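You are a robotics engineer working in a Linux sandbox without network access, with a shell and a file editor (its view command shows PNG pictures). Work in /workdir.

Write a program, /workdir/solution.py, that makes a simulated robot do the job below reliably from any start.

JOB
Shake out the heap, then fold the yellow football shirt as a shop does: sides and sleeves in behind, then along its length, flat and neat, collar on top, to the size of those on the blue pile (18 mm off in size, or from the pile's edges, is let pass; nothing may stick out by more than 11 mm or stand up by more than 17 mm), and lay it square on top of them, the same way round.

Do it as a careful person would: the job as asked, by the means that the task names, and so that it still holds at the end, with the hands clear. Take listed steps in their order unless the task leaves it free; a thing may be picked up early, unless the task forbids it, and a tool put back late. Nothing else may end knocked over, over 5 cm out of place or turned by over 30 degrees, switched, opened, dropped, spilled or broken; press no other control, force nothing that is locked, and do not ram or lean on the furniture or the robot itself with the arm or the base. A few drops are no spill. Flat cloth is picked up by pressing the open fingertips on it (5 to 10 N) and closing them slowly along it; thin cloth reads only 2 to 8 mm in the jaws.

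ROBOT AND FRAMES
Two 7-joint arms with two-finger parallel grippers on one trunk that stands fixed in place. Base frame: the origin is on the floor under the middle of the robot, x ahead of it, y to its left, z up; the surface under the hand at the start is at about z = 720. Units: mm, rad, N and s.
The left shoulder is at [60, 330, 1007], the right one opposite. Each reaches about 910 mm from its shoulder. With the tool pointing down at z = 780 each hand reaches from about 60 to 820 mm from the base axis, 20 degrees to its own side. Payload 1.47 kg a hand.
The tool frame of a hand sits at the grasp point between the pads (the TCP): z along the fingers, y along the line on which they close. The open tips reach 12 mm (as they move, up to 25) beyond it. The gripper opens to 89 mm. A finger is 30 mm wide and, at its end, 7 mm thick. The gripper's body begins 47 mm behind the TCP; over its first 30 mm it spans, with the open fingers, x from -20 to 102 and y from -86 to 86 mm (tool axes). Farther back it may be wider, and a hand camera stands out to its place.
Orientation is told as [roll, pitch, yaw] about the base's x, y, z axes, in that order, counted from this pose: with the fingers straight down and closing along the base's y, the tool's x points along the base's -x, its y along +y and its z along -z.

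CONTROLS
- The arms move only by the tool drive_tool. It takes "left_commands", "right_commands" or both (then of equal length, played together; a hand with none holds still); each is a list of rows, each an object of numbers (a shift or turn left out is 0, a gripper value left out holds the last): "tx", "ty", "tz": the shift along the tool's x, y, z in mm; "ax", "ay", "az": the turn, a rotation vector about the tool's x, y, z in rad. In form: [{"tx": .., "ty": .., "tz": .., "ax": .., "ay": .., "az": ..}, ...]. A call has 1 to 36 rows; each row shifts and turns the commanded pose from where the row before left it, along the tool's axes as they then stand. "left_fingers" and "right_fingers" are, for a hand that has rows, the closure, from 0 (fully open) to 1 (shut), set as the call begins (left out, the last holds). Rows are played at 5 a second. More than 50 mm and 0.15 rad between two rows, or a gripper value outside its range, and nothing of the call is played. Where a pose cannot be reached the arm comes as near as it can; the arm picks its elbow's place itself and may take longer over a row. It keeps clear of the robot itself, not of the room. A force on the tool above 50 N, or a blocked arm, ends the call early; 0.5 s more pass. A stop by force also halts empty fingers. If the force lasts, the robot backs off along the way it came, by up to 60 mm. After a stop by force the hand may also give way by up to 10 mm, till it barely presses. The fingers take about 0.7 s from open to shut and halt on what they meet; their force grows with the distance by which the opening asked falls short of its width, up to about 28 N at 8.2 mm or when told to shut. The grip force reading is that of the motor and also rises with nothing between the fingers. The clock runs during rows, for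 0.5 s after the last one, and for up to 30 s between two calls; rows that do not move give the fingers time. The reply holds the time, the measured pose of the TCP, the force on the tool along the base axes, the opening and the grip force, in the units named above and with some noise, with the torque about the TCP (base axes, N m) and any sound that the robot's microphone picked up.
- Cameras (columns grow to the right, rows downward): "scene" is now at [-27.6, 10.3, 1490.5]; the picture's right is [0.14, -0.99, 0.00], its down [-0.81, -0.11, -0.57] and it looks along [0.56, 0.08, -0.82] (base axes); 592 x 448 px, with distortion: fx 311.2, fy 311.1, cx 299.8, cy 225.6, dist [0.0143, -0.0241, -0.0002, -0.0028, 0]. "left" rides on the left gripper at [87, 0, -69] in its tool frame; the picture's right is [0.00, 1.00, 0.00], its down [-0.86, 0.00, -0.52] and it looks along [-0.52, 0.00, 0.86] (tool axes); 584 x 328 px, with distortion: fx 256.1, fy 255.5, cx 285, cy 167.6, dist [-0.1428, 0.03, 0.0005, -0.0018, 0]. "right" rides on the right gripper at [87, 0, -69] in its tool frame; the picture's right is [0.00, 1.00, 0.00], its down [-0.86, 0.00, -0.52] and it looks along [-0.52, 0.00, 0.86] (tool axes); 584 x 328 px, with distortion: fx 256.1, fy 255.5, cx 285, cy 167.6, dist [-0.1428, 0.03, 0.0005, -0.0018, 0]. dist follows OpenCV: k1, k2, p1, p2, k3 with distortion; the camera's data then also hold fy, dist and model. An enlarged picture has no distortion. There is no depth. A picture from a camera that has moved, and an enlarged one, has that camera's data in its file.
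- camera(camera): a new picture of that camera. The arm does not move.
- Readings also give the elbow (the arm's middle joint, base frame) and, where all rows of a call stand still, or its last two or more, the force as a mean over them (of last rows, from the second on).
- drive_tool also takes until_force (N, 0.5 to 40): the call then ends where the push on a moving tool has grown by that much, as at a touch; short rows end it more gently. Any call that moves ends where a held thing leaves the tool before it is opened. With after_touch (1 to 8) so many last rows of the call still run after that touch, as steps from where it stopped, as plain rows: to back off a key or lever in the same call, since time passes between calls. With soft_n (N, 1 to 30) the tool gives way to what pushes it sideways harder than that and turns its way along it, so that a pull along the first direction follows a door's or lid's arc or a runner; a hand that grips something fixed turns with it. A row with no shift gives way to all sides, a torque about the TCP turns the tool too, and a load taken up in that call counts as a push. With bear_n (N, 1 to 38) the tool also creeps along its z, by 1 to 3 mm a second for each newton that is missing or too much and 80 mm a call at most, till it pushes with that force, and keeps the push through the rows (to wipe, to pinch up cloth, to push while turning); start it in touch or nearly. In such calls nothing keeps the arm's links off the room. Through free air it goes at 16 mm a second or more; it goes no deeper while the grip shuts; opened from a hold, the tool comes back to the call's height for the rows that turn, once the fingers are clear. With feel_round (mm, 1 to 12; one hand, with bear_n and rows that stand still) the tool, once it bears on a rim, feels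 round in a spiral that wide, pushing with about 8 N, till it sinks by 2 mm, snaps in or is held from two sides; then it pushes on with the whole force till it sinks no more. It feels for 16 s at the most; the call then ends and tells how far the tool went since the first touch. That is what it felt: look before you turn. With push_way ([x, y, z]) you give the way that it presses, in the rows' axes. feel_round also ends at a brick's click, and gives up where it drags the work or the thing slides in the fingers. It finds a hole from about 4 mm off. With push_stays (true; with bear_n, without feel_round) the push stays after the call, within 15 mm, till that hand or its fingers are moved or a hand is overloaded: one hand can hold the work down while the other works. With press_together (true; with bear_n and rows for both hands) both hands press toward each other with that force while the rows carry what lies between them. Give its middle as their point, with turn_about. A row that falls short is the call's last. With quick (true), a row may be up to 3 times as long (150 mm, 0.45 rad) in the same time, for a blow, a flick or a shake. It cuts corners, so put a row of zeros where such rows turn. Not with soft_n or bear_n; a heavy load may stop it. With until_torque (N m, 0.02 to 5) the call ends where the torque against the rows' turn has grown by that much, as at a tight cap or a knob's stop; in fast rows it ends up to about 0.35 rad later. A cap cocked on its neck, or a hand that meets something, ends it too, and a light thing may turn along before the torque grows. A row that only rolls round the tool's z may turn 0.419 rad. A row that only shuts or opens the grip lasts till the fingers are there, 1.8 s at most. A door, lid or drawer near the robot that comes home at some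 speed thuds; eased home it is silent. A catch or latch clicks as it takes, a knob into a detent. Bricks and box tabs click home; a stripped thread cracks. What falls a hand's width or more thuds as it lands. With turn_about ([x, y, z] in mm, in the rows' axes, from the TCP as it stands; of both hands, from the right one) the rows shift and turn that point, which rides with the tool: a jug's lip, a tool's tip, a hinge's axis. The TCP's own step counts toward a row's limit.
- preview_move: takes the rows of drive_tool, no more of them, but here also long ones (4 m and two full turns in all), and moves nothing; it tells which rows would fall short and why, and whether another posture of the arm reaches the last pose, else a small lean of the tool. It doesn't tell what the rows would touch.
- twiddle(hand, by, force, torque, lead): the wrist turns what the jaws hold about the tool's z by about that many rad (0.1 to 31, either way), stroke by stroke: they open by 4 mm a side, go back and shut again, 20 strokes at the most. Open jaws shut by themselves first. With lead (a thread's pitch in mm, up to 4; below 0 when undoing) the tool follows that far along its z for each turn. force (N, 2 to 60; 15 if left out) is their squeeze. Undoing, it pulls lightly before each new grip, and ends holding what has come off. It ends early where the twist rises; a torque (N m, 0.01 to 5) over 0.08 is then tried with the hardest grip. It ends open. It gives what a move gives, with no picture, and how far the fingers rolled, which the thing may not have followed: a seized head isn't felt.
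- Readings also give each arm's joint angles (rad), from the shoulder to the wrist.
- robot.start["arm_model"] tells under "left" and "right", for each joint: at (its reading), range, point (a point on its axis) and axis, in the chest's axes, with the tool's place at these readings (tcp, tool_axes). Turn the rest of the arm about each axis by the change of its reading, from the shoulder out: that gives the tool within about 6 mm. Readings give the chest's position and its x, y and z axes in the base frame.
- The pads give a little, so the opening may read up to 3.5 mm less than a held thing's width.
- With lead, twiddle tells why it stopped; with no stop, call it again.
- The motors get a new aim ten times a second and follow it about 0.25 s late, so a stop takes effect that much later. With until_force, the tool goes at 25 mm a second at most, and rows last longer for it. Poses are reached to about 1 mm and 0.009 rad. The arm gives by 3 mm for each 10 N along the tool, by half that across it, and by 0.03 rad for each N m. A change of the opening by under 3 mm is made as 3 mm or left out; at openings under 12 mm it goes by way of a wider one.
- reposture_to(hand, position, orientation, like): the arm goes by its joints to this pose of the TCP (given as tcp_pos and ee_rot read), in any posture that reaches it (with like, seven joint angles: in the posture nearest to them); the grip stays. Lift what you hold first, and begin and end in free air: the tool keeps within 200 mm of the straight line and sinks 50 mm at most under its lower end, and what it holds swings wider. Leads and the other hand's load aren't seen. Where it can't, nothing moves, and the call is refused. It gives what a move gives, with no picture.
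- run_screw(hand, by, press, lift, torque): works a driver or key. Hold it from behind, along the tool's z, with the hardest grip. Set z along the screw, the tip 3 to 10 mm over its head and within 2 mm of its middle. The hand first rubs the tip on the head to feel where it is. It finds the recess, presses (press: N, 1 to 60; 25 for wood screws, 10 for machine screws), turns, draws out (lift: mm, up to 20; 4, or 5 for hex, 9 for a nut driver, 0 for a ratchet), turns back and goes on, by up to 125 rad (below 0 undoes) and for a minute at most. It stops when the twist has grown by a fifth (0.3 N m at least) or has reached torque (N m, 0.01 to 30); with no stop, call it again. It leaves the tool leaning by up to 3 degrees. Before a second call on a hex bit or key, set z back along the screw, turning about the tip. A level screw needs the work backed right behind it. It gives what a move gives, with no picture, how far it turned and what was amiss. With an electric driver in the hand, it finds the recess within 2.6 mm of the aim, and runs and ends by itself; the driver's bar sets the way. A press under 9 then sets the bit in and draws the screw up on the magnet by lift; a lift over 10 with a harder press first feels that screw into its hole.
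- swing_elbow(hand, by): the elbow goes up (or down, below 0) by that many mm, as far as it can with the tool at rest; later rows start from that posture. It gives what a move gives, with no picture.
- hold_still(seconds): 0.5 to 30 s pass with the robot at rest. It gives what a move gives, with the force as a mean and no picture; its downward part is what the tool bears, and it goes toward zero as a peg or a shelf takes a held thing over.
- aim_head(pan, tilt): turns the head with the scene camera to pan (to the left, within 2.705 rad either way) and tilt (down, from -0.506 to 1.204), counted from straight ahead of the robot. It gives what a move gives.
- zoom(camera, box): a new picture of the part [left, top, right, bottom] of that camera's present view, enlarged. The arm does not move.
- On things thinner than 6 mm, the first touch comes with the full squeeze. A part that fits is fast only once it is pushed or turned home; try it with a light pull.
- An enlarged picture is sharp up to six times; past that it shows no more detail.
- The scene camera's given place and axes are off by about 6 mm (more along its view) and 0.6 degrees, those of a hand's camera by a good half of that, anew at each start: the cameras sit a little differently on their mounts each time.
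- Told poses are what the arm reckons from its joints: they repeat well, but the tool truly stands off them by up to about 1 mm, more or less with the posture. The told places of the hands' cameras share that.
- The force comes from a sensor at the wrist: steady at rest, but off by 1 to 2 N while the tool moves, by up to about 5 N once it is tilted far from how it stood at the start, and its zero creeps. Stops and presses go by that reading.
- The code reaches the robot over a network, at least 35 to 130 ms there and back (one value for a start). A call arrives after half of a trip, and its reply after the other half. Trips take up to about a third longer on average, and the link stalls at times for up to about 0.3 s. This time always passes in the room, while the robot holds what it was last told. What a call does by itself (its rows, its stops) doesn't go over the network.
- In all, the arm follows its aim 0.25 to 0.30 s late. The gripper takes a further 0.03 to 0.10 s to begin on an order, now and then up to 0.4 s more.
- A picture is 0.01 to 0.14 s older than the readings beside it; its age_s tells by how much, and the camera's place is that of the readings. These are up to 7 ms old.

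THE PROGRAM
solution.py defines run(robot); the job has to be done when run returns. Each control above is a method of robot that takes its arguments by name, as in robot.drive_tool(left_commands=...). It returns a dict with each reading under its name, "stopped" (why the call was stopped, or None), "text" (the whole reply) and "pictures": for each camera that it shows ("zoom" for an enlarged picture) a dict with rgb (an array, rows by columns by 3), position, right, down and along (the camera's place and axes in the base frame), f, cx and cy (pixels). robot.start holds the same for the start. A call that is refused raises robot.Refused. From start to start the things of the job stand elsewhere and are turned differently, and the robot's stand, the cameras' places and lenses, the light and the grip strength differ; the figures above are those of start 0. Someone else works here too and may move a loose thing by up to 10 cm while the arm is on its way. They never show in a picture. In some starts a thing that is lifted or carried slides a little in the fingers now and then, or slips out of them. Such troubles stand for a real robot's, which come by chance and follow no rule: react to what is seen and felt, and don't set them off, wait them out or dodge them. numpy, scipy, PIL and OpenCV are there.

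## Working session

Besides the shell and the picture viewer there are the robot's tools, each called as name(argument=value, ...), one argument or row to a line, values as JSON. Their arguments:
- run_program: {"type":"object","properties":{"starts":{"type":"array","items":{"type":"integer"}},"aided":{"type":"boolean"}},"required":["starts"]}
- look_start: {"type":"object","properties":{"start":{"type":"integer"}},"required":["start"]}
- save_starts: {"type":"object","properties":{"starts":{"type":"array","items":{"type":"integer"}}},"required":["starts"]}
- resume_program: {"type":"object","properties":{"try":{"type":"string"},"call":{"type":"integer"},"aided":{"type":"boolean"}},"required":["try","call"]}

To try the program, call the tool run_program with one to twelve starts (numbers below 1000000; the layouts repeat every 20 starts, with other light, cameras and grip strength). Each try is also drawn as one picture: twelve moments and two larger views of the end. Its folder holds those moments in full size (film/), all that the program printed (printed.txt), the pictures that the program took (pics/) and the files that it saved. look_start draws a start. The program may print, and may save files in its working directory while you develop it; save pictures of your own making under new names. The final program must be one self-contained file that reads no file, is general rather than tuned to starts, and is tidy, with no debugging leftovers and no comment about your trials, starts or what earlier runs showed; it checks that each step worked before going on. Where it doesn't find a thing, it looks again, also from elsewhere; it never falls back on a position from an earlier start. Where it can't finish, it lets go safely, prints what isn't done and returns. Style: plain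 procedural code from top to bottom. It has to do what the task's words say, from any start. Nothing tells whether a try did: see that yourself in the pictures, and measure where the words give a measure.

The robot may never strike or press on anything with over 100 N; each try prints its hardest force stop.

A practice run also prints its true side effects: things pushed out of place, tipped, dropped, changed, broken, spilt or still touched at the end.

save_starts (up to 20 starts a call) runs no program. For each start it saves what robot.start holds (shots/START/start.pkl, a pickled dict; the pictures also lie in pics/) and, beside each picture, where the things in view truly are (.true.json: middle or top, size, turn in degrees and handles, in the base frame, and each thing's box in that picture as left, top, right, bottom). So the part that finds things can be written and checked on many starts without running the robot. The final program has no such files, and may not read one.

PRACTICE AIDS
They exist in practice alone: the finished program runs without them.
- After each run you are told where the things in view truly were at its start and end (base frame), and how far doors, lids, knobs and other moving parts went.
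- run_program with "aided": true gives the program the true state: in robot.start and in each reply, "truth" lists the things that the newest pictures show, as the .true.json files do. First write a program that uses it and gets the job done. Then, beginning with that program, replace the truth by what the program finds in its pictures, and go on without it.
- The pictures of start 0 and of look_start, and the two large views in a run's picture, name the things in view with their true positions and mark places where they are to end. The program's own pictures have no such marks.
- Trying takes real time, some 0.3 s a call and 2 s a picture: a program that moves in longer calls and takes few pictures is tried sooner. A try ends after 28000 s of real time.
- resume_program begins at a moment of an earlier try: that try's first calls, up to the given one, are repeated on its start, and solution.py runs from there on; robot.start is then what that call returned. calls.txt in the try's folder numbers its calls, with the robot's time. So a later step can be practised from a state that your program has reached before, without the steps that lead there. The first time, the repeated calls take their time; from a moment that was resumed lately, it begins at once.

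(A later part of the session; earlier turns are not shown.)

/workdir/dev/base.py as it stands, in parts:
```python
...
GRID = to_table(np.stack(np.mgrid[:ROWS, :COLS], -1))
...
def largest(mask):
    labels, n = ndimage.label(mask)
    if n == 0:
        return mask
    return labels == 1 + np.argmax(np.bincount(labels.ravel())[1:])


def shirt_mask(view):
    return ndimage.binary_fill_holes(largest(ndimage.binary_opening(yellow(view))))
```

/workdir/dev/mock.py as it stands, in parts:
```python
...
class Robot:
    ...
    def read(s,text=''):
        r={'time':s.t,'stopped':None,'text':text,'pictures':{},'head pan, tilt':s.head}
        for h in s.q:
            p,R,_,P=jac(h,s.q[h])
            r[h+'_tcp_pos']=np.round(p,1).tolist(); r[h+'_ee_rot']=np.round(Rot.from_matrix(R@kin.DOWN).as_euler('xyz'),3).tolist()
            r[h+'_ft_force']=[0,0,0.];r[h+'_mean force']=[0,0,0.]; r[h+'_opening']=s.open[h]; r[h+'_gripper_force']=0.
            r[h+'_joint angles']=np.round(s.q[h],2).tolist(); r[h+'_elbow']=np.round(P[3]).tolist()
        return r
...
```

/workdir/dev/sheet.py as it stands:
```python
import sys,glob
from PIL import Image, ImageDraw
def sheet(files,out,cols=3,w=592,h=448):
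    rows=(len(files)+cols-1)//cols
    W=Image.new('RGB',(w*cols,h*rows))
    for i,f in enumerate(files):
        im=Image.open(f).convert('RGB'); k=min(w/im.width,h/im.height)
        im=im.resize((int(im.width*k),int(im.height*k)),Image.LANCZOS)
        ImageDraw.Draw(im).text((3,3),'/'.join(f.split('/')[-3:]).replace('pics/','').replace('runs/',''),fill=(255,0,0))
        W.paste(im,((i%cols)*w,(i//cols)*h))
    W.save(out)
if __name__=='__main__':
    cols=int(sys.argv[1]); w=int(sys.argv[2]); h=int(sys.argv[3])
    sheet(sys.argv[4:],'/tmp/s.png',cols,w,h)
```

View /tmp/s.png

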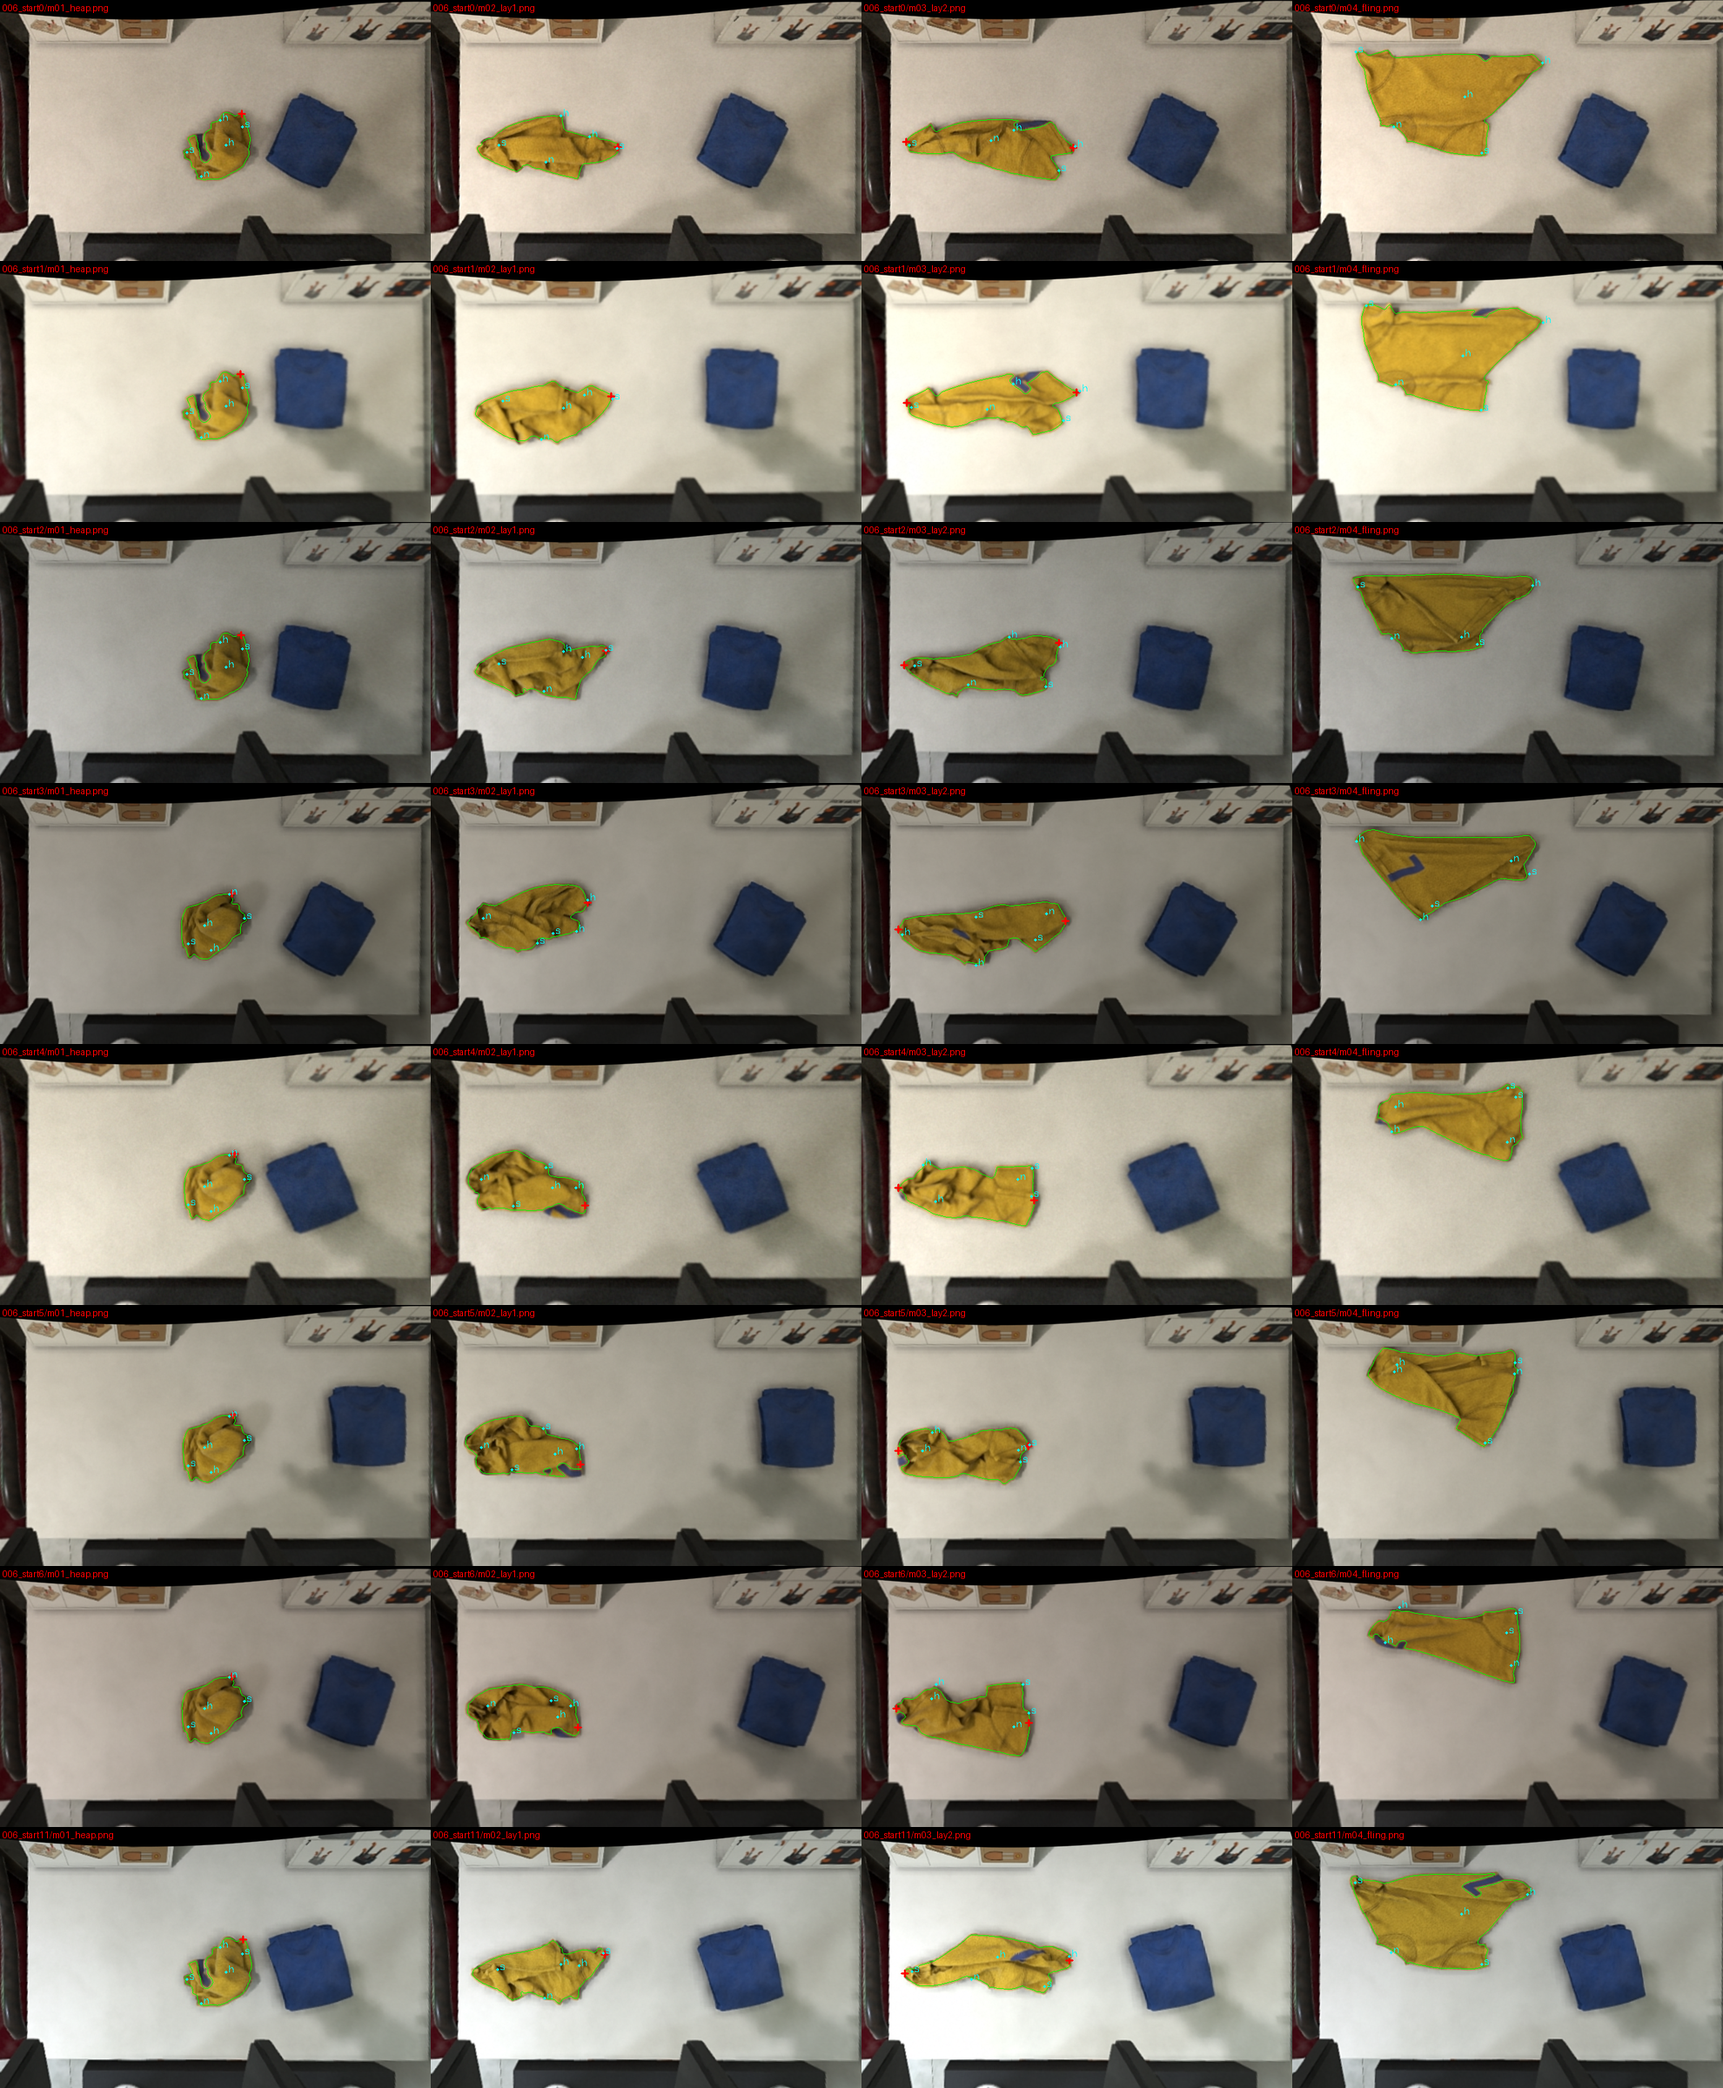

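```bash
cd /workdir/dev; ls ../runs/008_start0 ../runs/008_start0/pics ../runs/020_start0 ../runs/019_start0 ../runs/007_start0 ../runs/007_start0/pics; sed -n '/^def run/,$p' ../runs/007_start0/solution.py;  sed -n '/^def run/,$p' ../runs/019_start0/solution.py; cat ../runs/008_start0/calls.txt | tail -18
```

```text
../runs/007_start0:
calls.txt
film
film.png
log.txt
m01_flat.png
pics
printed.txt
solution.py
v01_flat.png

../runs/007_start0/pics:
064_scene.json
064_scene.png
073_left.json
073_left.png
074_zoom.json
074_zoom.png

../runs/008_start0:
calls.txt
film
film.png
log.txt
m01_flat.png
pics
printed.txt
solution.py
v01_flat.png

../runs/008_start0/pics:
091_scene.json
091_scene.png
097_left.json
097_left.png
098_zoom.json
098_zoom.png

../runs/019_start0:
c_far1.png
calls.txt
film
film.png
log.txt
m01_b.png
pics
printed.txt
solution.py
v01_b.png

../runs/020_start0:
calls.txt
film
film.png
log.txt
m01_laid.png
m02_flat.png
m03_side.png
m04_side.png
pics
printed.txt
solution.py
v01_laid.png
v02_flat.png
v03_side.png
v04_side.png
def run(robot):
    begin(robot)
    B=np.array([725.,512]); D=np.array([442.,155])
    line=unit(B-D); n=np.array([line[1],-line[0]])
    pinch({'right':(D,np.array([1.,0])),'left':(B,np.array([0.26,-0.97]))},0.6)
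    a0=np.arctan2(-line[0],line[1])
    yaws={h:S['yaw'][h]-a0 for h in HANDS}
    log('yaws',S['yaw'],a0)
    yaws={'left':np.pi*1.5,'right':-np.pi/2} if False else yaws
    w=np.linalg.norm(B-D)
    move({h:(tcp(h)+[0,0,150],) for h in HANDS},pair([500,200],1220,w,0),step=60)
    for k in range(6):
        move(pair([500,200],1220,w,0))
        f=S['last']['right_ft_force'][1]-S['last']['left_ft_force'][1]
        log('w',w,f)
        if f>4: break
        w+=15
    call('aim_head',pan=0.36,tilt=0.75)
    call('camera',camera='scene')
    w-=15
    y={h:S['yaw'][h] for h in HANDS}
    y['left']+=np.pi if y['left']<1 else 0
    y={'left':None,'right':None}
    def P(c,z,a,l=None):
        g=pair(c,z,w,a,None,l)
        return {h:(g[h][0],S0[h]+a,g[h][2]) for h in HANDS}
    S0=dict(S['yaw']); log(S0)
    if S0['left']<1.5: S0['left']+=0.8
    move(P([500,100],1220,-0.8),P([505,-60],1180,-np.pi/2),step=60)
    move(P([505,-40],1100,-np.pi/2),P([505,250],810,-np.pi/2,{'right':[0.4,0,0]}),P([505,330],765,-np.pi/2,{'right':[0.4,0,0]}))
    release(HANDS)
    move({'right':([300,100,950],)})
    view,mask=look(); dbg_save('flat',view,mask)
    call('zoom',camera='left',box=[130,20,440,260])
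def run(robot):
    begin(robot)
    n=unit([0.9,-0.43]); e=np.array([-n[1],n[0]])
    mid=np.array([735.,212])
    y=jaw_yaw('left',e)
    P=lambda s,z:{'left':at_tip('left',[*(mid+n*s),z],y,axis=e)}
    move(P(-65,850),P(-65,780),step=100,fingers={'left':0.65})
    move(P(-65,728),step=30)
    move(P(15,728),P(30,745),P(30,800),step=12)
    look('b')
    move({'left':([560,230,950],np.pi,[0,-0.35,0])},step=100)
    closeup('far1','left',[700,230,730],260)
57 113.2 s preview_move
58 113.3 s preview_move
59 113.4 s preview_move
60 113.5 s preview_move
61 116.4 s drive_tool
62 117.7 s drive_tool
63 119.0 s drive_tool
64 124.8 s drive_tool
65 128.4 s drive_tool
66 130.5 s drive_tool
67 131.7 s aim_head
68 131.8 s camera
69 138.2 s drive_tool
70 139.4 s drive_tool
71 140.7 s drive_tool
72 144.0 s drive_tool
73 144.1 s camera
74 144.7 s zoom
```

```bash
cd /workdir/dev; R=../runs; python3 sheet.py 3 660 530 $R/007_start0/pics/064_scene.png $R/007_start0/pics/074_zoom.png $R/008_start0/pics/091_scene.png $R/008_start0/pics/098_zoom.png $R/020_start0/m01_laid.png $R/020_start0/m02_flat.png
```

```text
(no output)
```

View /tmp/s.png

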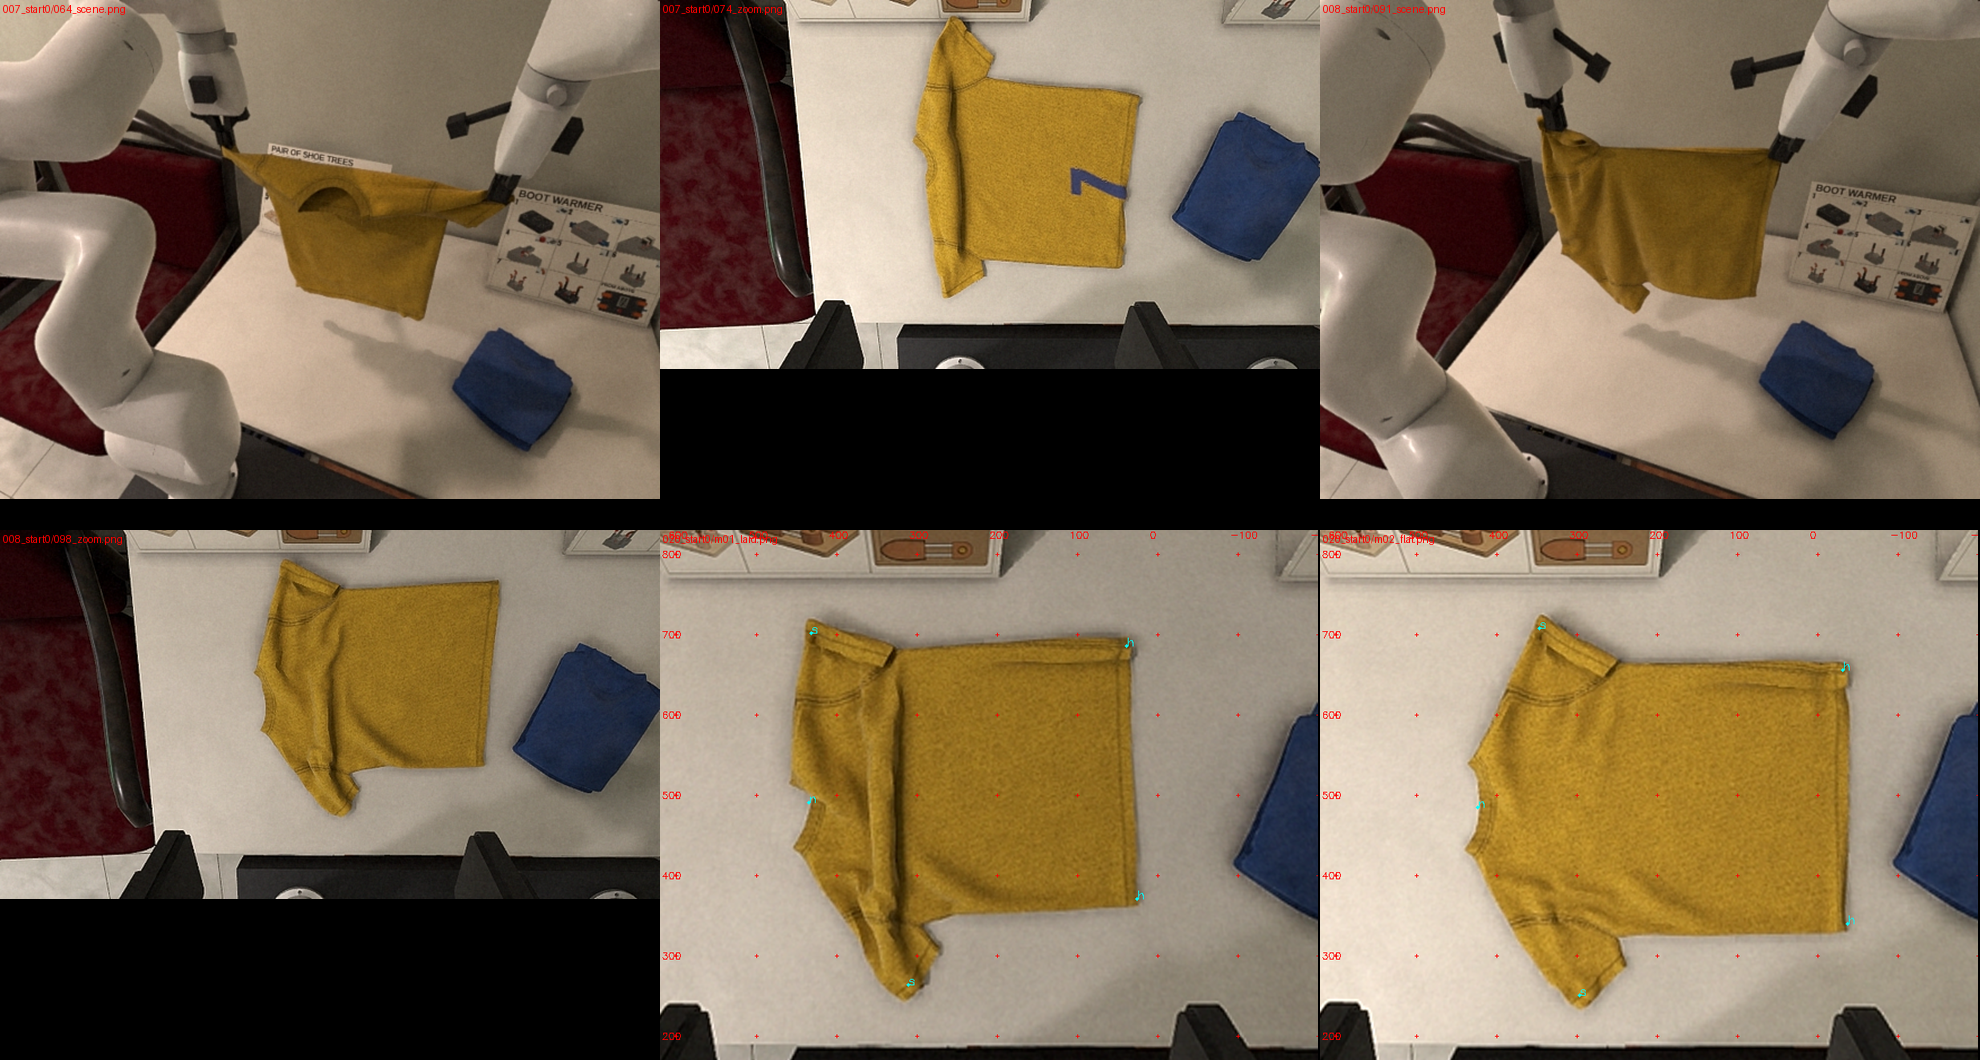

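```bash
cd /workdir/dev; grep -hE "^w " ../runs/006_start{0,1,3,11}/log.txt ../runs/007_start0/log.txt | awk '{printf "%.0f:%.1f ", $2,$3}'; echo; grep -h "STOP\|TEXT" ../runs/0*/log.txt | sed 's/.*STOP/STOP/' | cut -c1-200 | sort | uniq -c | sort -rn | head -20; cat ../runs/025_start0/printed.txt; cat util.py | head -30; ls ../runs/025_start0/pics | tail -5
```

```text
499:0.3 519:1.9 539:2.6 559:5.3 509:1.5 529:2.8 549:4.7 569:7.9 500:3.3 520:5.2 493:0.9 513:2.7 533:4.7 553:8.4 456:0.9 471:1.5 486:2.3 501:4.2 
      8         TEXT ["left hand out of reach, approached as far as the arm can: row 1 (row 1: the arm would meet the robot's body; short by 43.0 mm and 0.0 rad)"]
      7         TEXT ["left hand out of reach, approached as far as the arm can: row 1 (row 1: the arm would meet the robot's body; short by 40.0 mm and 0.0 rad)"]
      6         TEXT ["left hand out of reach, approached as far as the arm can: row 1 (row 1: the arm would meet the robot's body; short by 60.0 mm and 0.0 rad)"]
      6         TEXT ["left hand out of reach, approached as far as the arm can: row 1 (row 1: the arm would meet the robot's body; short by 41.0 mm and 0.0 rad)"]
      5         TEXT ["left hand out of reach, approached as far as the arm can: row 1 (row 1: the arm would meet the robot's body; short by 39.0 mm and 0.0 rad)"]
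      4         TEXT ['left hand out of reach, approached as far as the arm can: row 2 (row 2: joint 7 at its end (1 is at the shoulder); short by 0.0 mm and 0.0 rad)']
      4         TEXT ['left hand out of reach, approached as far as the arm can: row 1 (row 1: joint 7 at its end (1 is at the shoulder); short by 42.0 mm and 0.0 rad)']
      4         TEXT ['left hand out of reach, approached as far as the arm can: row 1 (row 1: joint 7 at its end (1 is at the shoulder); short by 41.0 mm and 0.0 rad)']
      4         TEXT ['left hand out of reach, approached as far as the arm can: row 1 (row 1: joint 7 at its end (1 is at the shoulder); short by 39.0 mm and 0.0 rad)']
      4         TEXT ["left hand out of reach, approached as far as the arm can: row 1 (row 1: the arm would meet the robot's body; short by 44.0 mm and 0.0 rad)"]
      4         TEXT ["left hand out of reach, approached as far as the arm can: row 1 (row 1: the arm would meet the robot's body; short by 42.0 mm and 0.0 rad)"]
      3         TEXT ['left hand out of reach, approached as far as the arm can: row 2 (row 2: joint 1, 7 at its end (1 is at the shoulder); short by 29.0 mm and 0.227 rad)']
      3         TEXT ['left hand out of reach, approached as far as the arm can: row 2 (row 2: joint 1, 7 at its end (1 is at the shoulder); short by 26.0 mm and 0.227 rad)']
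      3         TEXT ['left hand out of reach, approached as far as the arm can: row 1 (row 1: joint 7 at its end (1 is at the shoulder); short by 45.0 mm and 0.017 rad)']
      3         TEXT ['left hand out of reach, approached as far as the arm can: row 1 (row 1: joint 7 at its end (1 is at the shoulder); short by 44.0 mm and 0.017 rad)']
      3         TEXT ['left hand out of reach, approached as far as the arm can: row 1 (row 1: joint 7 at its end (1 is at the shoulder); short by 43.0 mm and 0.017 rad)']
      3         TEXT ['left hand out of reach, approached as far as the arm can: row 1 (row 1: joint 7 at its end (1 is at the shoulder); short by 42.0 mm and 0.017 rad)']
      3         TEXT ['left hand out of reach, approached as far as the arm can: row 1 (row 1: joint 7 at its end (1 is at the shoulder); short by 41.0 mm and 0.017 rad)']
      3         TEXT ['left hand out of reach, approached as far as the arm can: row 1 (row 1: joint 7 at its end (1 is at the shoulder); short by 36.0 mm and 0.017 rad)']
      3         TEXT ['left hand out of reach, approached as far as the arm can: row 1 (row 1: joint 7 at its end (1 is at the shoulder); short by 31.0 mm and 0.017 rad)']
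import numpy as np, cv2, json, pickle
from PIL import Image
def project(pic, P):
    d = np.asarray(P, float) - pic['position']
    z = d @ pic['along']
    x = d @ pic['right'] / z; y = d @ pic['down'] / z
    if pic.get('dist') is not None:
        k1,k2,p1,p2,k3 = pic['dist']
        r2 = x*x+y*y
        k = 1+k1*r2+k2*r2*r2+k3*r2**3
        x,y = x*k+2*p1*x*y+p2*(r2+2*x*x), y*k+p1*(r2+2*y*y)+2*p2*x*y
    return np.stack([pic['f']*x+pic['cx'], pic.get('fy',pic['f'])*y+pic['cy']],-1)
def ortho(pic, z=720, x0=100,x1=1050,y0=-750,y1=850,s=1.6):
    xs=np.arange(x1,x0,-s); ys=np.arange(y1,y0,-s)
    X,Y=np.meshgrid(xs,ys,indexing='ij')
    uv=project(pic,np.stack([X,Y,np.full_like(X,z)],-1)).astype(np.float32)
    return cv2.remap(pic['rgb'],uv[...,0],uv[...,1],cv2.INTER_CUBIC)
def grid(im,x0=100,x1=1050,y0=-750,y1=850,s=1.6,step=100):
    im=im.copy()
    for x in range(int(np.ceil(x0/step))*step,int(x1),step):
        r=int((x1-x)/s); cv2.line(im,(0,r),(8,r),(255,0,0),1); cv2.putText(im,str(x),(10,r+4),0,0.35,(255,0,0),1)
        for y in range(int(np.ceil(y0/step))*step,int(y1),step):
            c=int((y1-y)/s); cv2.drawMarker(im,(c,r),(255,0,0),cv2.MARKER_CROSS,5,1)
    for y in range(int(np.ceil(y0/step))*step,int(y1),step):
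        c=int((y1-y)/s); cv2.putText(im,str(y),(c-10,10),0,0.35,(255,0,0),1)
    return im
def load(path):
    path=path[:-4] if path.endswith('.png') else path
    p=json.load(open(path+'.json'))
    p={k:(np.array(v) if isinstance(v,list) else v) for k,v in p.items()}
180_zoom.png
182_scene.json
182_scene.png
183_zoom.json
183_zoom.png
```

```bash
cd /workdir/dev; grep -A2 "#" ../runs/006_start4/log.txt | cut -c1-200 | head -60; grep -A2 "#" ../runs/020_start0/log.txt | cut -c1-200 | head -24
```

```text
  #1 t=3.4 r=4 drive_tool {'left_commands': 13, 'left_fingers': 0.0, 'right_commands': 13, 'quick': True} 
        l [470.3, 270.5, 1330.4] [0.005, 0.347, -3.138] F [-0.2, 0.0, 0.0] o 88.8 q [0.749, -0.213, -0.424, 1.257, -0.194, 1.742, 0.257] e [63.0, 356.1, 1303.0]
        r [379.3, -230.4, 1080.3] [0.003, 0.0, -1.572] F [0.1, 0.0, -0.1] o 88.8 q [0.206, -0.492, 0.073, 2.18, 0.035, 1.449, -1.304] e [-30.9, -345.0, 1290.0]
  #2 camera {'camera': 'left'}
        truth [[388.0, 74.0, 722.0], [464.0, 93.0, 721.0], [486.0, -28.0, 721.0], [408.0, 143.0, 723.0]] neck [560.0, 17.0, 721.0] open 0.17 top 848.0
saved 1 heap
  #3 t=7.2 r=11 drive_tool {'left_commands': 13, 'left_fingers': 0.55, 'quick': True} 
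        l [551.8, 9.5, 802.0] [-0.004, -0.008, 1.012] F [0.4, -0.2, 1.1] o 40.3 q [0.841, 0.607, -0.305, 1.723, 0.223, 0.841, -1.691] e [211.0, 185.1, 1219.1]
  #4 t=8.2 r=25 drive_tool {'left_commands': 2} 
        l [549.0, 9.6, 752.2] [0.005, 0.004, 1.014] F [-0.3, 0.0, 0.9] o 40.3 q [0.808, 0.695, -0.264, 1.733, 0.251, 0.752, -1.709] e [226.2, 175.9, 1200.2]
  #5 t=9.6 r=44 drive_tool {'left_commands': 4, 'bear_n': 6} 
        l [548.9, 9.3, 749.3] [0.005, 0.002, 1.014] F [-0.2, 0.6, 4.8] o 40.3 q [0.808, 0.7, -0.262, 1.731, 0.251, 0.747, -1.709] e [226.9, 174.9, 1198.0]
  #6 t=12.0 r=87 drive_tool {'left_commands': 2, 'left_fingers': 1.0, 'bear_n': 6} 
        l [548.4, 8.9, 749.0] [0.002, 0.004, 1.016] F [-0.3, 0.0, 5.8] o 4.5 q [0.808, 0.7, -0.26, 1.737, 0.251, 0.74, -1.707] e [227.1, 174.8, 1199.0]
  #7 t=14.6 r=131 drive_tool {'left_commands': 10, 'quick': True} 
        l [450.3, 88.6, 1416.4] [-0.654, 0.002, 1.016] F [0.2, -0.5, -1.1] o 4.5 q [0.941, -0.14, -0.309, 1.086, -0.082, 1.534, -1.529] e [77.9, 332.1, 1304.0]
  #8 t=18.5 r=187 drive_tool {'left_commands': 14, 'quick': True} 
        l [453.9, 562.2, 791.1] [-0.007, -0.009, 1.019] F [-0.3, -0.4, 0.0] o 4.0 q [0.372, 0.407, -0.899, 2.274, 0.529, 0.663, -3.037] e [211.1, 314.8, 1263.2]
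  #9 t=19.9 r=203 drive_tool {'left_commands': 1, 'left_fingers': 0.4} 
        l [453.9, 562.3, 791.1] [-0.009, -0.009, 1.018] F [-0.2, -0.1, -0.1] o 53.6 q [0.368, 0.407, -0.897, 2.274, 0.531, 0.663, -3.039] e [211.0, 316.0, 1263.0]
  #10 t=20.9 r=214 drive_tool {'left_commands': 2, 'quick': True} 
        l [454.7, 562.2, 910.8] [0.0, -0.004, 1.014] F [0.1, -0.2, -0.1] o 53.6 q [0.517, 0.051, -1.058, 2.182, 0.052, 0.932, -2.698] e [118.0, 350.1, 1298.0]
  #11 t=23.6 r=224 drive_tool {'left_commands': 10, 'left_fingers': 0.0, 'right_commands': 10, 'quick': True} 
        l [473.6, 272.2, 1331.4] [0.005, 0.338, -3.133] F [0.1, -0.1, -0.2] o 88.8 q [0.319, -0.168, -0.115, 1.227, -0.084, 1.747, 0.182] e [64.0, 335.0, 1304.9]
        r [380.2, -229.5, 1080.0] [-0.006, -0.002, -1.571] F [0.1, 0.3, 0.0] o 88.8 q [0.206, -0.482, 0.073, 2.169, 0.035, 1.457, -1.304] e [-28.1, -345.1, 1290.9]
  #12 camera {'camera': 'left'}
        truth [[459.0, 275.0, 722.0], [459.0, 348.0, 725.0], [403.0, 468.0, 763.0], [522.0, 367.0, 729.0]] neck [486.0, 565.0, 762.0] open 0.28 top 789.0
saved 2 lay1
  #13 t=26.3 r=228 drive_tool {'left_commands': 7, 'left_fingers': 0.55, 'quick': True} 
        l [412.7, 261.1, 799.6] [0.003, 0.002, 2.77] F [0.0, -0.2, 0.2] o 40.0 q [0.389, -0.035, -0.199, 2.642, -0.007, 0.532, -0.175] e [102.0, 324.0, 1302.0]
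  #14 t=27.4 r=234 drive_tool {'left_commands': 2} 
        l [411.8, 262.1, 754.0] [-0.005, -0.002, 2.772] F [0.0, -0.1, 0.3] o 40.0 q [0.386, 0.119, -0.183, 2.653, 0.045, 0.372, -0.208] e [142.9, 306.1, 1292.1]
  #15 t=28.8 r=248 drive_tool {'left_commands': 4, 'bear_n': 6} 
        l [413.5, 262.2, 749.0] [-0.009, 0.003, 2.774] F [-0.9, 0.4, 5.0] o 40.3 q [0.384, 0.138, -0.182, 2.653, 0.049, 0.349, -0.208] e [149.1, 304.1, 1290.1]
  #16 t=34.6 r=328 drive_tool {'left_commands': 2, 'left_fingers': 1.0, 'bear_n': 6} 
        l [414.7, 262.0, 749.3] [-0.01, 0.005, 2.777] F [0.3, 1.1, 5.9] o 4.8 q [0.386, 0.14, -0.182, 2.651, 0.045, 0.347, -0.201] e [149.1, 304.1, 1290.1]
  #17 t=37.3 r=369 drive_tool {'left_commands': 10, 'quick': True} 
        l [450.5, 91.6, 1417.3] [0.146, 0.639, 2.821] F [0.1, -0.7, -1.0] o 4.5 q [0.473, -0.131, 0.054, 1.079, 0.028, 1.539, 0.168] e [71.1, 321.0, 1303.9]
  #18 t=41.5 r=404 drive_tool {'left_commands': 14, 'quick': True} 
        l [452.1, 558.2, 787.7] [0.003, 0.005, 2.77] F [-0.2, -0.2, -0.2] o 4.5 q [0.093, 0.311, -0.613, 2.297, 0.321, 0.611, -1.134] e [193.1, 348.0, 1273.2]
  #19 t=43.5 r=418 drive_tool {'left_commands': 1, 'left_fingers': 0.4} 
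        l [451.1, 558.1, 787.8] [0.002, 0.005, 2.77] F [-0.2, -0.2, -0.1] o 52.8 q [0.093, 0.309, -0.614, 2.3, 0.321, 0.609, -1.134] e [191.9, 348.1, 1272.7]
  #20 t=45.2 r=429 drive_tool {'left_commands': 2, 'quick': True} 
        l [452.0, 557.1, 906.9] [0.003, -0.004, 2.77] F [-0.4, -0.1, 0.0] o 52.8 q [0.175, 0.026, -0.703, 2.199, 0.021, 0.929, -0.913] e [112.9, 355.0, 1299.0]
  #21 t=47.9 r=431 drive_tool {'left_commands': 6, 'left_fingers': 0.0, 'right_commands': 6, 'quick': True} 
        l [469.9, 271.3, 1330.1] [-0.004, 0.351, -3.137] F [-0.1, -0.2, -0.1] o 88.8 q [0.339, -0.195, -0.117, 1.265, -0.103, 1.726, 0.192] e [56.9, 338.1, 1304.9]
        r [380.1, -229.7, 1079.9] [0.002, 0.0, -1.571] F [0.2, 0.2, 0.1] o 88.8 q [0.208, -0.487, 0.073, 2.176, 0.033, 1.45, -1.302] e [-30.0, -345.1, 1290.1]
  #22 camera {'camera': 'left'}
        truth [[418.0, 494.0, 755.0], [530.0, 531.0, 722.0], [519.0, 197.0, 729.0], [434.0, 200.0, 750.0]] neck [486.0, 241.0, 721.0] open 0.34 top 774.0
saved 3 lay2
  #23 t=51.9 r=437 drive_tool {'right_commands': 10, 'right_fingers': 0.55, 'left_commands': 10, 'left_fingers': 0.55, 'quick': True} 
        l [459.4, 589.2, 800.3] [0.003, 0.004, 3.087] F [-0.2, -0.3, -0.1] o 39.7 q [0.016, 0.342, -0.599, 2.206, 0.314, 0.674, -0.857] e [199.0, 357.0, 1269.0]
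        r [420.2, 206.5, 801.7] [-0.002, 0.0, 3.101] F [0.1, 0.1, 0.1] o 40.0 q [0.7, 0.824, 0.394, 1.381, -0.34, 1.004, 1.204] e [237.1, -154.9, 1171.0]
  #24 t=53.7 r=450 drive_tool {'right_commands': 2, 'left_commands': 2} 
        l [457.5, 590.6, 753.8] [0.002, -0.003, 3.089] F [0.1, 0.0, 0.0] o 39.7 q [-0.047, 0.457, -0.52, 2.204, 0.414, 0.578, -0.929] e [229.1, 364.0, 1249.9]
        r [421.5, 206.6, 752.9] [-0.004, 0.0, 3.101] F [0.1, 0.0, 2.2] o 40.0 q [0.714, 0.904, 0.367, 1.386, -0.361, 0.916, 1.213] e [245.2, -145.0, 1150.0]
  #25 t=55.1 r=462 drive_tool {'right_commands': 4, 'left_commands': 4, 'bear_n': 6} 
        l [458.3, 591.4, 747.7] [0.005, 0.0, 3.087] F [-0.9, -0.6, 6.3] o 40.0 q [-0.063, 0.475, -0.504, 2.197, 0.431, 0.567, -0.944] e [232.8, 365.9, 1247.0]
        r [421.5, 207.3, 751.5] [-0.007, 0.0, 3.101] F [-0.4, 0.0, 4.4] o 40.3 q [0.714, 0.906, 0.367, 1.388, -0.361, 0.909, 1.213] e [245.0, -145.0, 1149.0]
  #26 t=57.3 r=488 drive_tool {'right_commands': 2, 'right_fingers': 1.0, 'left_commands': 2, 'left_fingers': 1.0, 'bear_n': 6} 
  #1 t=137.7 r=169 drive_tool {'left_commands': 23, 'right_commands': 23} 
        l [701.7, 407.4, 759.3] [0.002, 0.0, 1.37] F [-0.4, -1.0, 0.1] o 3.6 q [0.232, 0.927, -0.499, 1.377, 0.485, 0.962, -2.15] e [321.1, 294.2, 1145.9]
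        r [628.4, 42.2, 761.4] [0.002, 0.004, -1.772] F [0.3, 1.1, -0.3] o 2.8 q [0.421, 0.997, 0.26, 1.157, -0.257, 1.014, -0.668] e [304.1, -205.9, 1124.1]
  #2 t=139.6 r=186 drive_tool {'left_commands': 1, 'left_fingers': 0.7, 'right_commands': 1, 'right_fingers': 0.7} 
        l [701.7, 407.5, 759.4] [0.002, 0.0, 1.37] F [-0.1, 0.0, -0.2] o 26.5 q [0.232, 0.927, -0.499, 1.377, 0.485, 0.962, -2.15] e [321.1, 294.2, 1145.9]
        r [628.6, 41.8, 760.0] [0.002, 0.004, -1.772] F [0.0, 0.0, -0.5] o 26.7 q [0.421, 0.998, 0.26, 1.157, -0.257, 1.014, -0.668] e [303.9, -206.1, 1123.0]
  #3 t=141.7 r=202 drive_tool {'left_commands': 3, 'right_commands': 3} 
        l [702.1, 407.5, 839.1] [0.002, 0.0, 1.37] F [0.0, 0.1, -0.2] o 26.5 q [0.257, 0.813, -0.555, 1.342, 0.44, 1.11, -2.126] e [302.0, 295.2, 1176.0]
        r [628.9, 40.0, 840.2] [0.002, 0.004, -1.772] F [0.0, 0.0, -0.4] o 26.7 q [0.414, 0.887, 0.278, 1.121, -0.234, 1.161, -0.684] e [291.1, -212.9, 1153.1]
  #4 t=144.1 r=209 drive_tool {'left_commands': 9, 'right_commands': 9, 'quick': True} 
        l [471.1, 269.8, 1329.3] [0.0, 0.351, -3.138] F [0.4, 0.7, 0.3] o 26.5 q [0.819, -0.223, -0.468, 1.264, -0.22, 1.738, 0.272] e [64.0, 360.0, 1302.9]
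        r [378.5, -231.1, 1078.6] [0.004, 0.0, -1.574] F [0.1, -0.2, -0.7] o 26.7 q [0.075, -0.504, 0.171, 2.187, 0.082, 1.449, -1.353] e [-37.0, -328.0, 1288.9]
  #5 t=146.4 r=212 drive_tool {'left_commands': 1, 'left_fingers': 0.0} 
        l [470.9, 269.1, 1329.9] [-0.001, 0.349, -3.138] F [0.6, 0.4, 0.0] o 88.8 q [0.815, -0.22, -0.466, 1.258, -0.218, 1.744, 0.272] e [65.1, 359.0, 1302.9]
  #6 zoom {'camera': 'left', 'box': [120, 10, 470, 260]}
        truth [[686.0, 39.0, 742.0], [371.0, 26.0, 723.0], [264.0, 311.0, 721.0], [702.0, 432.0, 746.0]] neck [491.0, 435.0, 722.0] open 0.82 top 753.0
saved 1 laid
  #7 t=150.2 r=221 drive_tool {'left_commands': 7, 'left_fingers': 0.65, 'right_commands': 7, 'right_fingers': 0.65, 'quick': True} 
        l [681.5, 48.8, 803.1] [-0.006, 0.0, -3.1] F [-0.1, 0.0, -0.1] o 30.8 q [0.635, 0.969, -0.363, 1.103, 0.325, 1.126, 0.321] e [287.9, 185.1, 1131.9]
        r [375.4, 34.7, 802.0] [-0.002, 0.004, -3.1] F [-0.1, -0.2, -0.2] o 30.8 q [0.175, 0.38, 0.695, 2.178, -0.382, 0.698, 1.089] e [198.0, -271.1, 1264.1]
  #8 t=152.1 r=233 drive_tool {'left_commands': 2, 'right_commands': 2} 
        l [680.0, 49.3, 750.8] [-0.006, -0.002, -3.1] F [-0.1, -0.1, 0.1] o 30.8 q [0.648, 1.047, -0.377, 1.126, 0.374, 1.037, 0.297] e [293.1, 177.0, 1111.0]
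        r [376.1, 35.2, 752.1] [-0.002, 0.004, -3.1] F [-0.1, -0.1, -0.4] o 30.8 q [0.253, 0.501, 0.593, 2.175, -0.503, 0.597, 1.171] e [225.9, -257.2, 1243.1]
  #9 t=153.4 r=245 drive_tool {'left_commands': 3, 'right_commands': 3, 'bear_n': 6} 
```

```bash
cd /workdir/dev; python3 - <<'EOF'
import numpy as np,cv2,glob
from PIL import Image
exec(open('base.py').read())
# colour statistics, relative to the table
for f in ['../runs/006_start%d/v04_fling.png'%s for s in (0,1,2,3,4,5,6,11)]+['../runs/006_start%d/v01_heap.png'%s for s in (0,1,2,11)]:
    v=np.array(Image.open(f)); t=v[(GRID[...,0]>200)&(GRID[...,0]<740)&(abs(GRID[...,1])<560)]
    w=np.median(t,0); n=cv2.GaussianBlur(v,(0,0),0.8)/w
    r,g,b=n[...,0],n[...,1],n[...,2]
    ratio=b/np.maximum((r+g)/2,0.02)
    area=(GRID[...,0]>200)&(GRID[...,0]<760)&(abs(GRID[...,1])<570)
    pile=largest((ratio>1.4)&area); cl=ndimage.binary_dilation(shirt_mask(v),iterations=3)
    num=cl&(ratio>1.12)
    tb=area&~ndimage.binary_dilation(pile|cl,iterations=8)
    print(f[8:],w,'pile',np.round(np.percentile(ratio[pile],[5,50]),2),'num',num.sum(),np.round(np.percentile(ratio[num],[50,90]),2) if num.any() else 0,'table',np.round(np.percentile(ratio[tb],[0.1,99.9]),2),'yel',np.round(np.percentile(ratio[shirt_mask(v)],[5,50,95]),2))
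EOF
```

```text
006_start0/v04_fling.png [184. 161. 142.] pile [1.82 2.1 ] num 2 [1.15 1.17] table [0.95 1.11] yel [0.29 0.32 0.38]
006_start1/v04_fling.png [205. 191. 171.] pile [1.74 2.06] num 8 [1.18 1.19] table [0.97 1.11] yel [0.3  0.31 0.39]
006_start2/v04_fling.png [127. 120. 111.] pile [1.84 2.21] num 0 0 table [0.97 1.08] yel [0.26 0.3  0.38]
006_start3/v04_fling.png [131. 123. 111.] pile [1.85 2.13] num 622 [1.73 1.85] table [0.93 1.07] yel [0.25 0.29 0.52]
006_start4/v04_fling.png [175. 168. 151.] pile [1.72 2.04] num 0 0 table [0.93 1.05] yel [0.27 0.3  0.4 ]
006_start5/v04_fling.png [158. 151. 137.] pile [1.76 1.98] num 0 0 table [0.95 1.04] yel [0.25 0.29 0.38]
006_start6/v04_fling.png [150. 141. 129.] pile [1.78 2.03] num 1 [1.13 1.13] table [0.93 1.04] yel [0.27 0.29 0.39]
006_start11/v04_fling.png [169. 168. 161.] pile [1.81 2.07] num 20 [1.16 1.22] table [0.95 1.05] yel [0.28 0.3  0.38]
006_start0/v01_heap.png [167. 156. 140.] pile [1.8  2.05] num 36 [1.27 1.43] table [0.91 1.04] yel [0.24 0.32 0.46]
006_start1/v01_heap.png [206. 199. 181.] pile [1.73 2.  ] num 13 [1.16 1.23] table [0.94 1.05] yel [0.28 0.34 0.46]
006_start2/v01_heap.png [138. 136. 127.] pile [1.82 2.12] num 30 [1.28 1.37] table [0.94 1.05] yel [0.24 0.32 0.45]
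006_start11/v01_heap.png [185. 186. 179.] pile [1.8  2.04] num 17 [1.24 1.31] table [0.94 1.04] yel [0.28 0.34 0.44]
```

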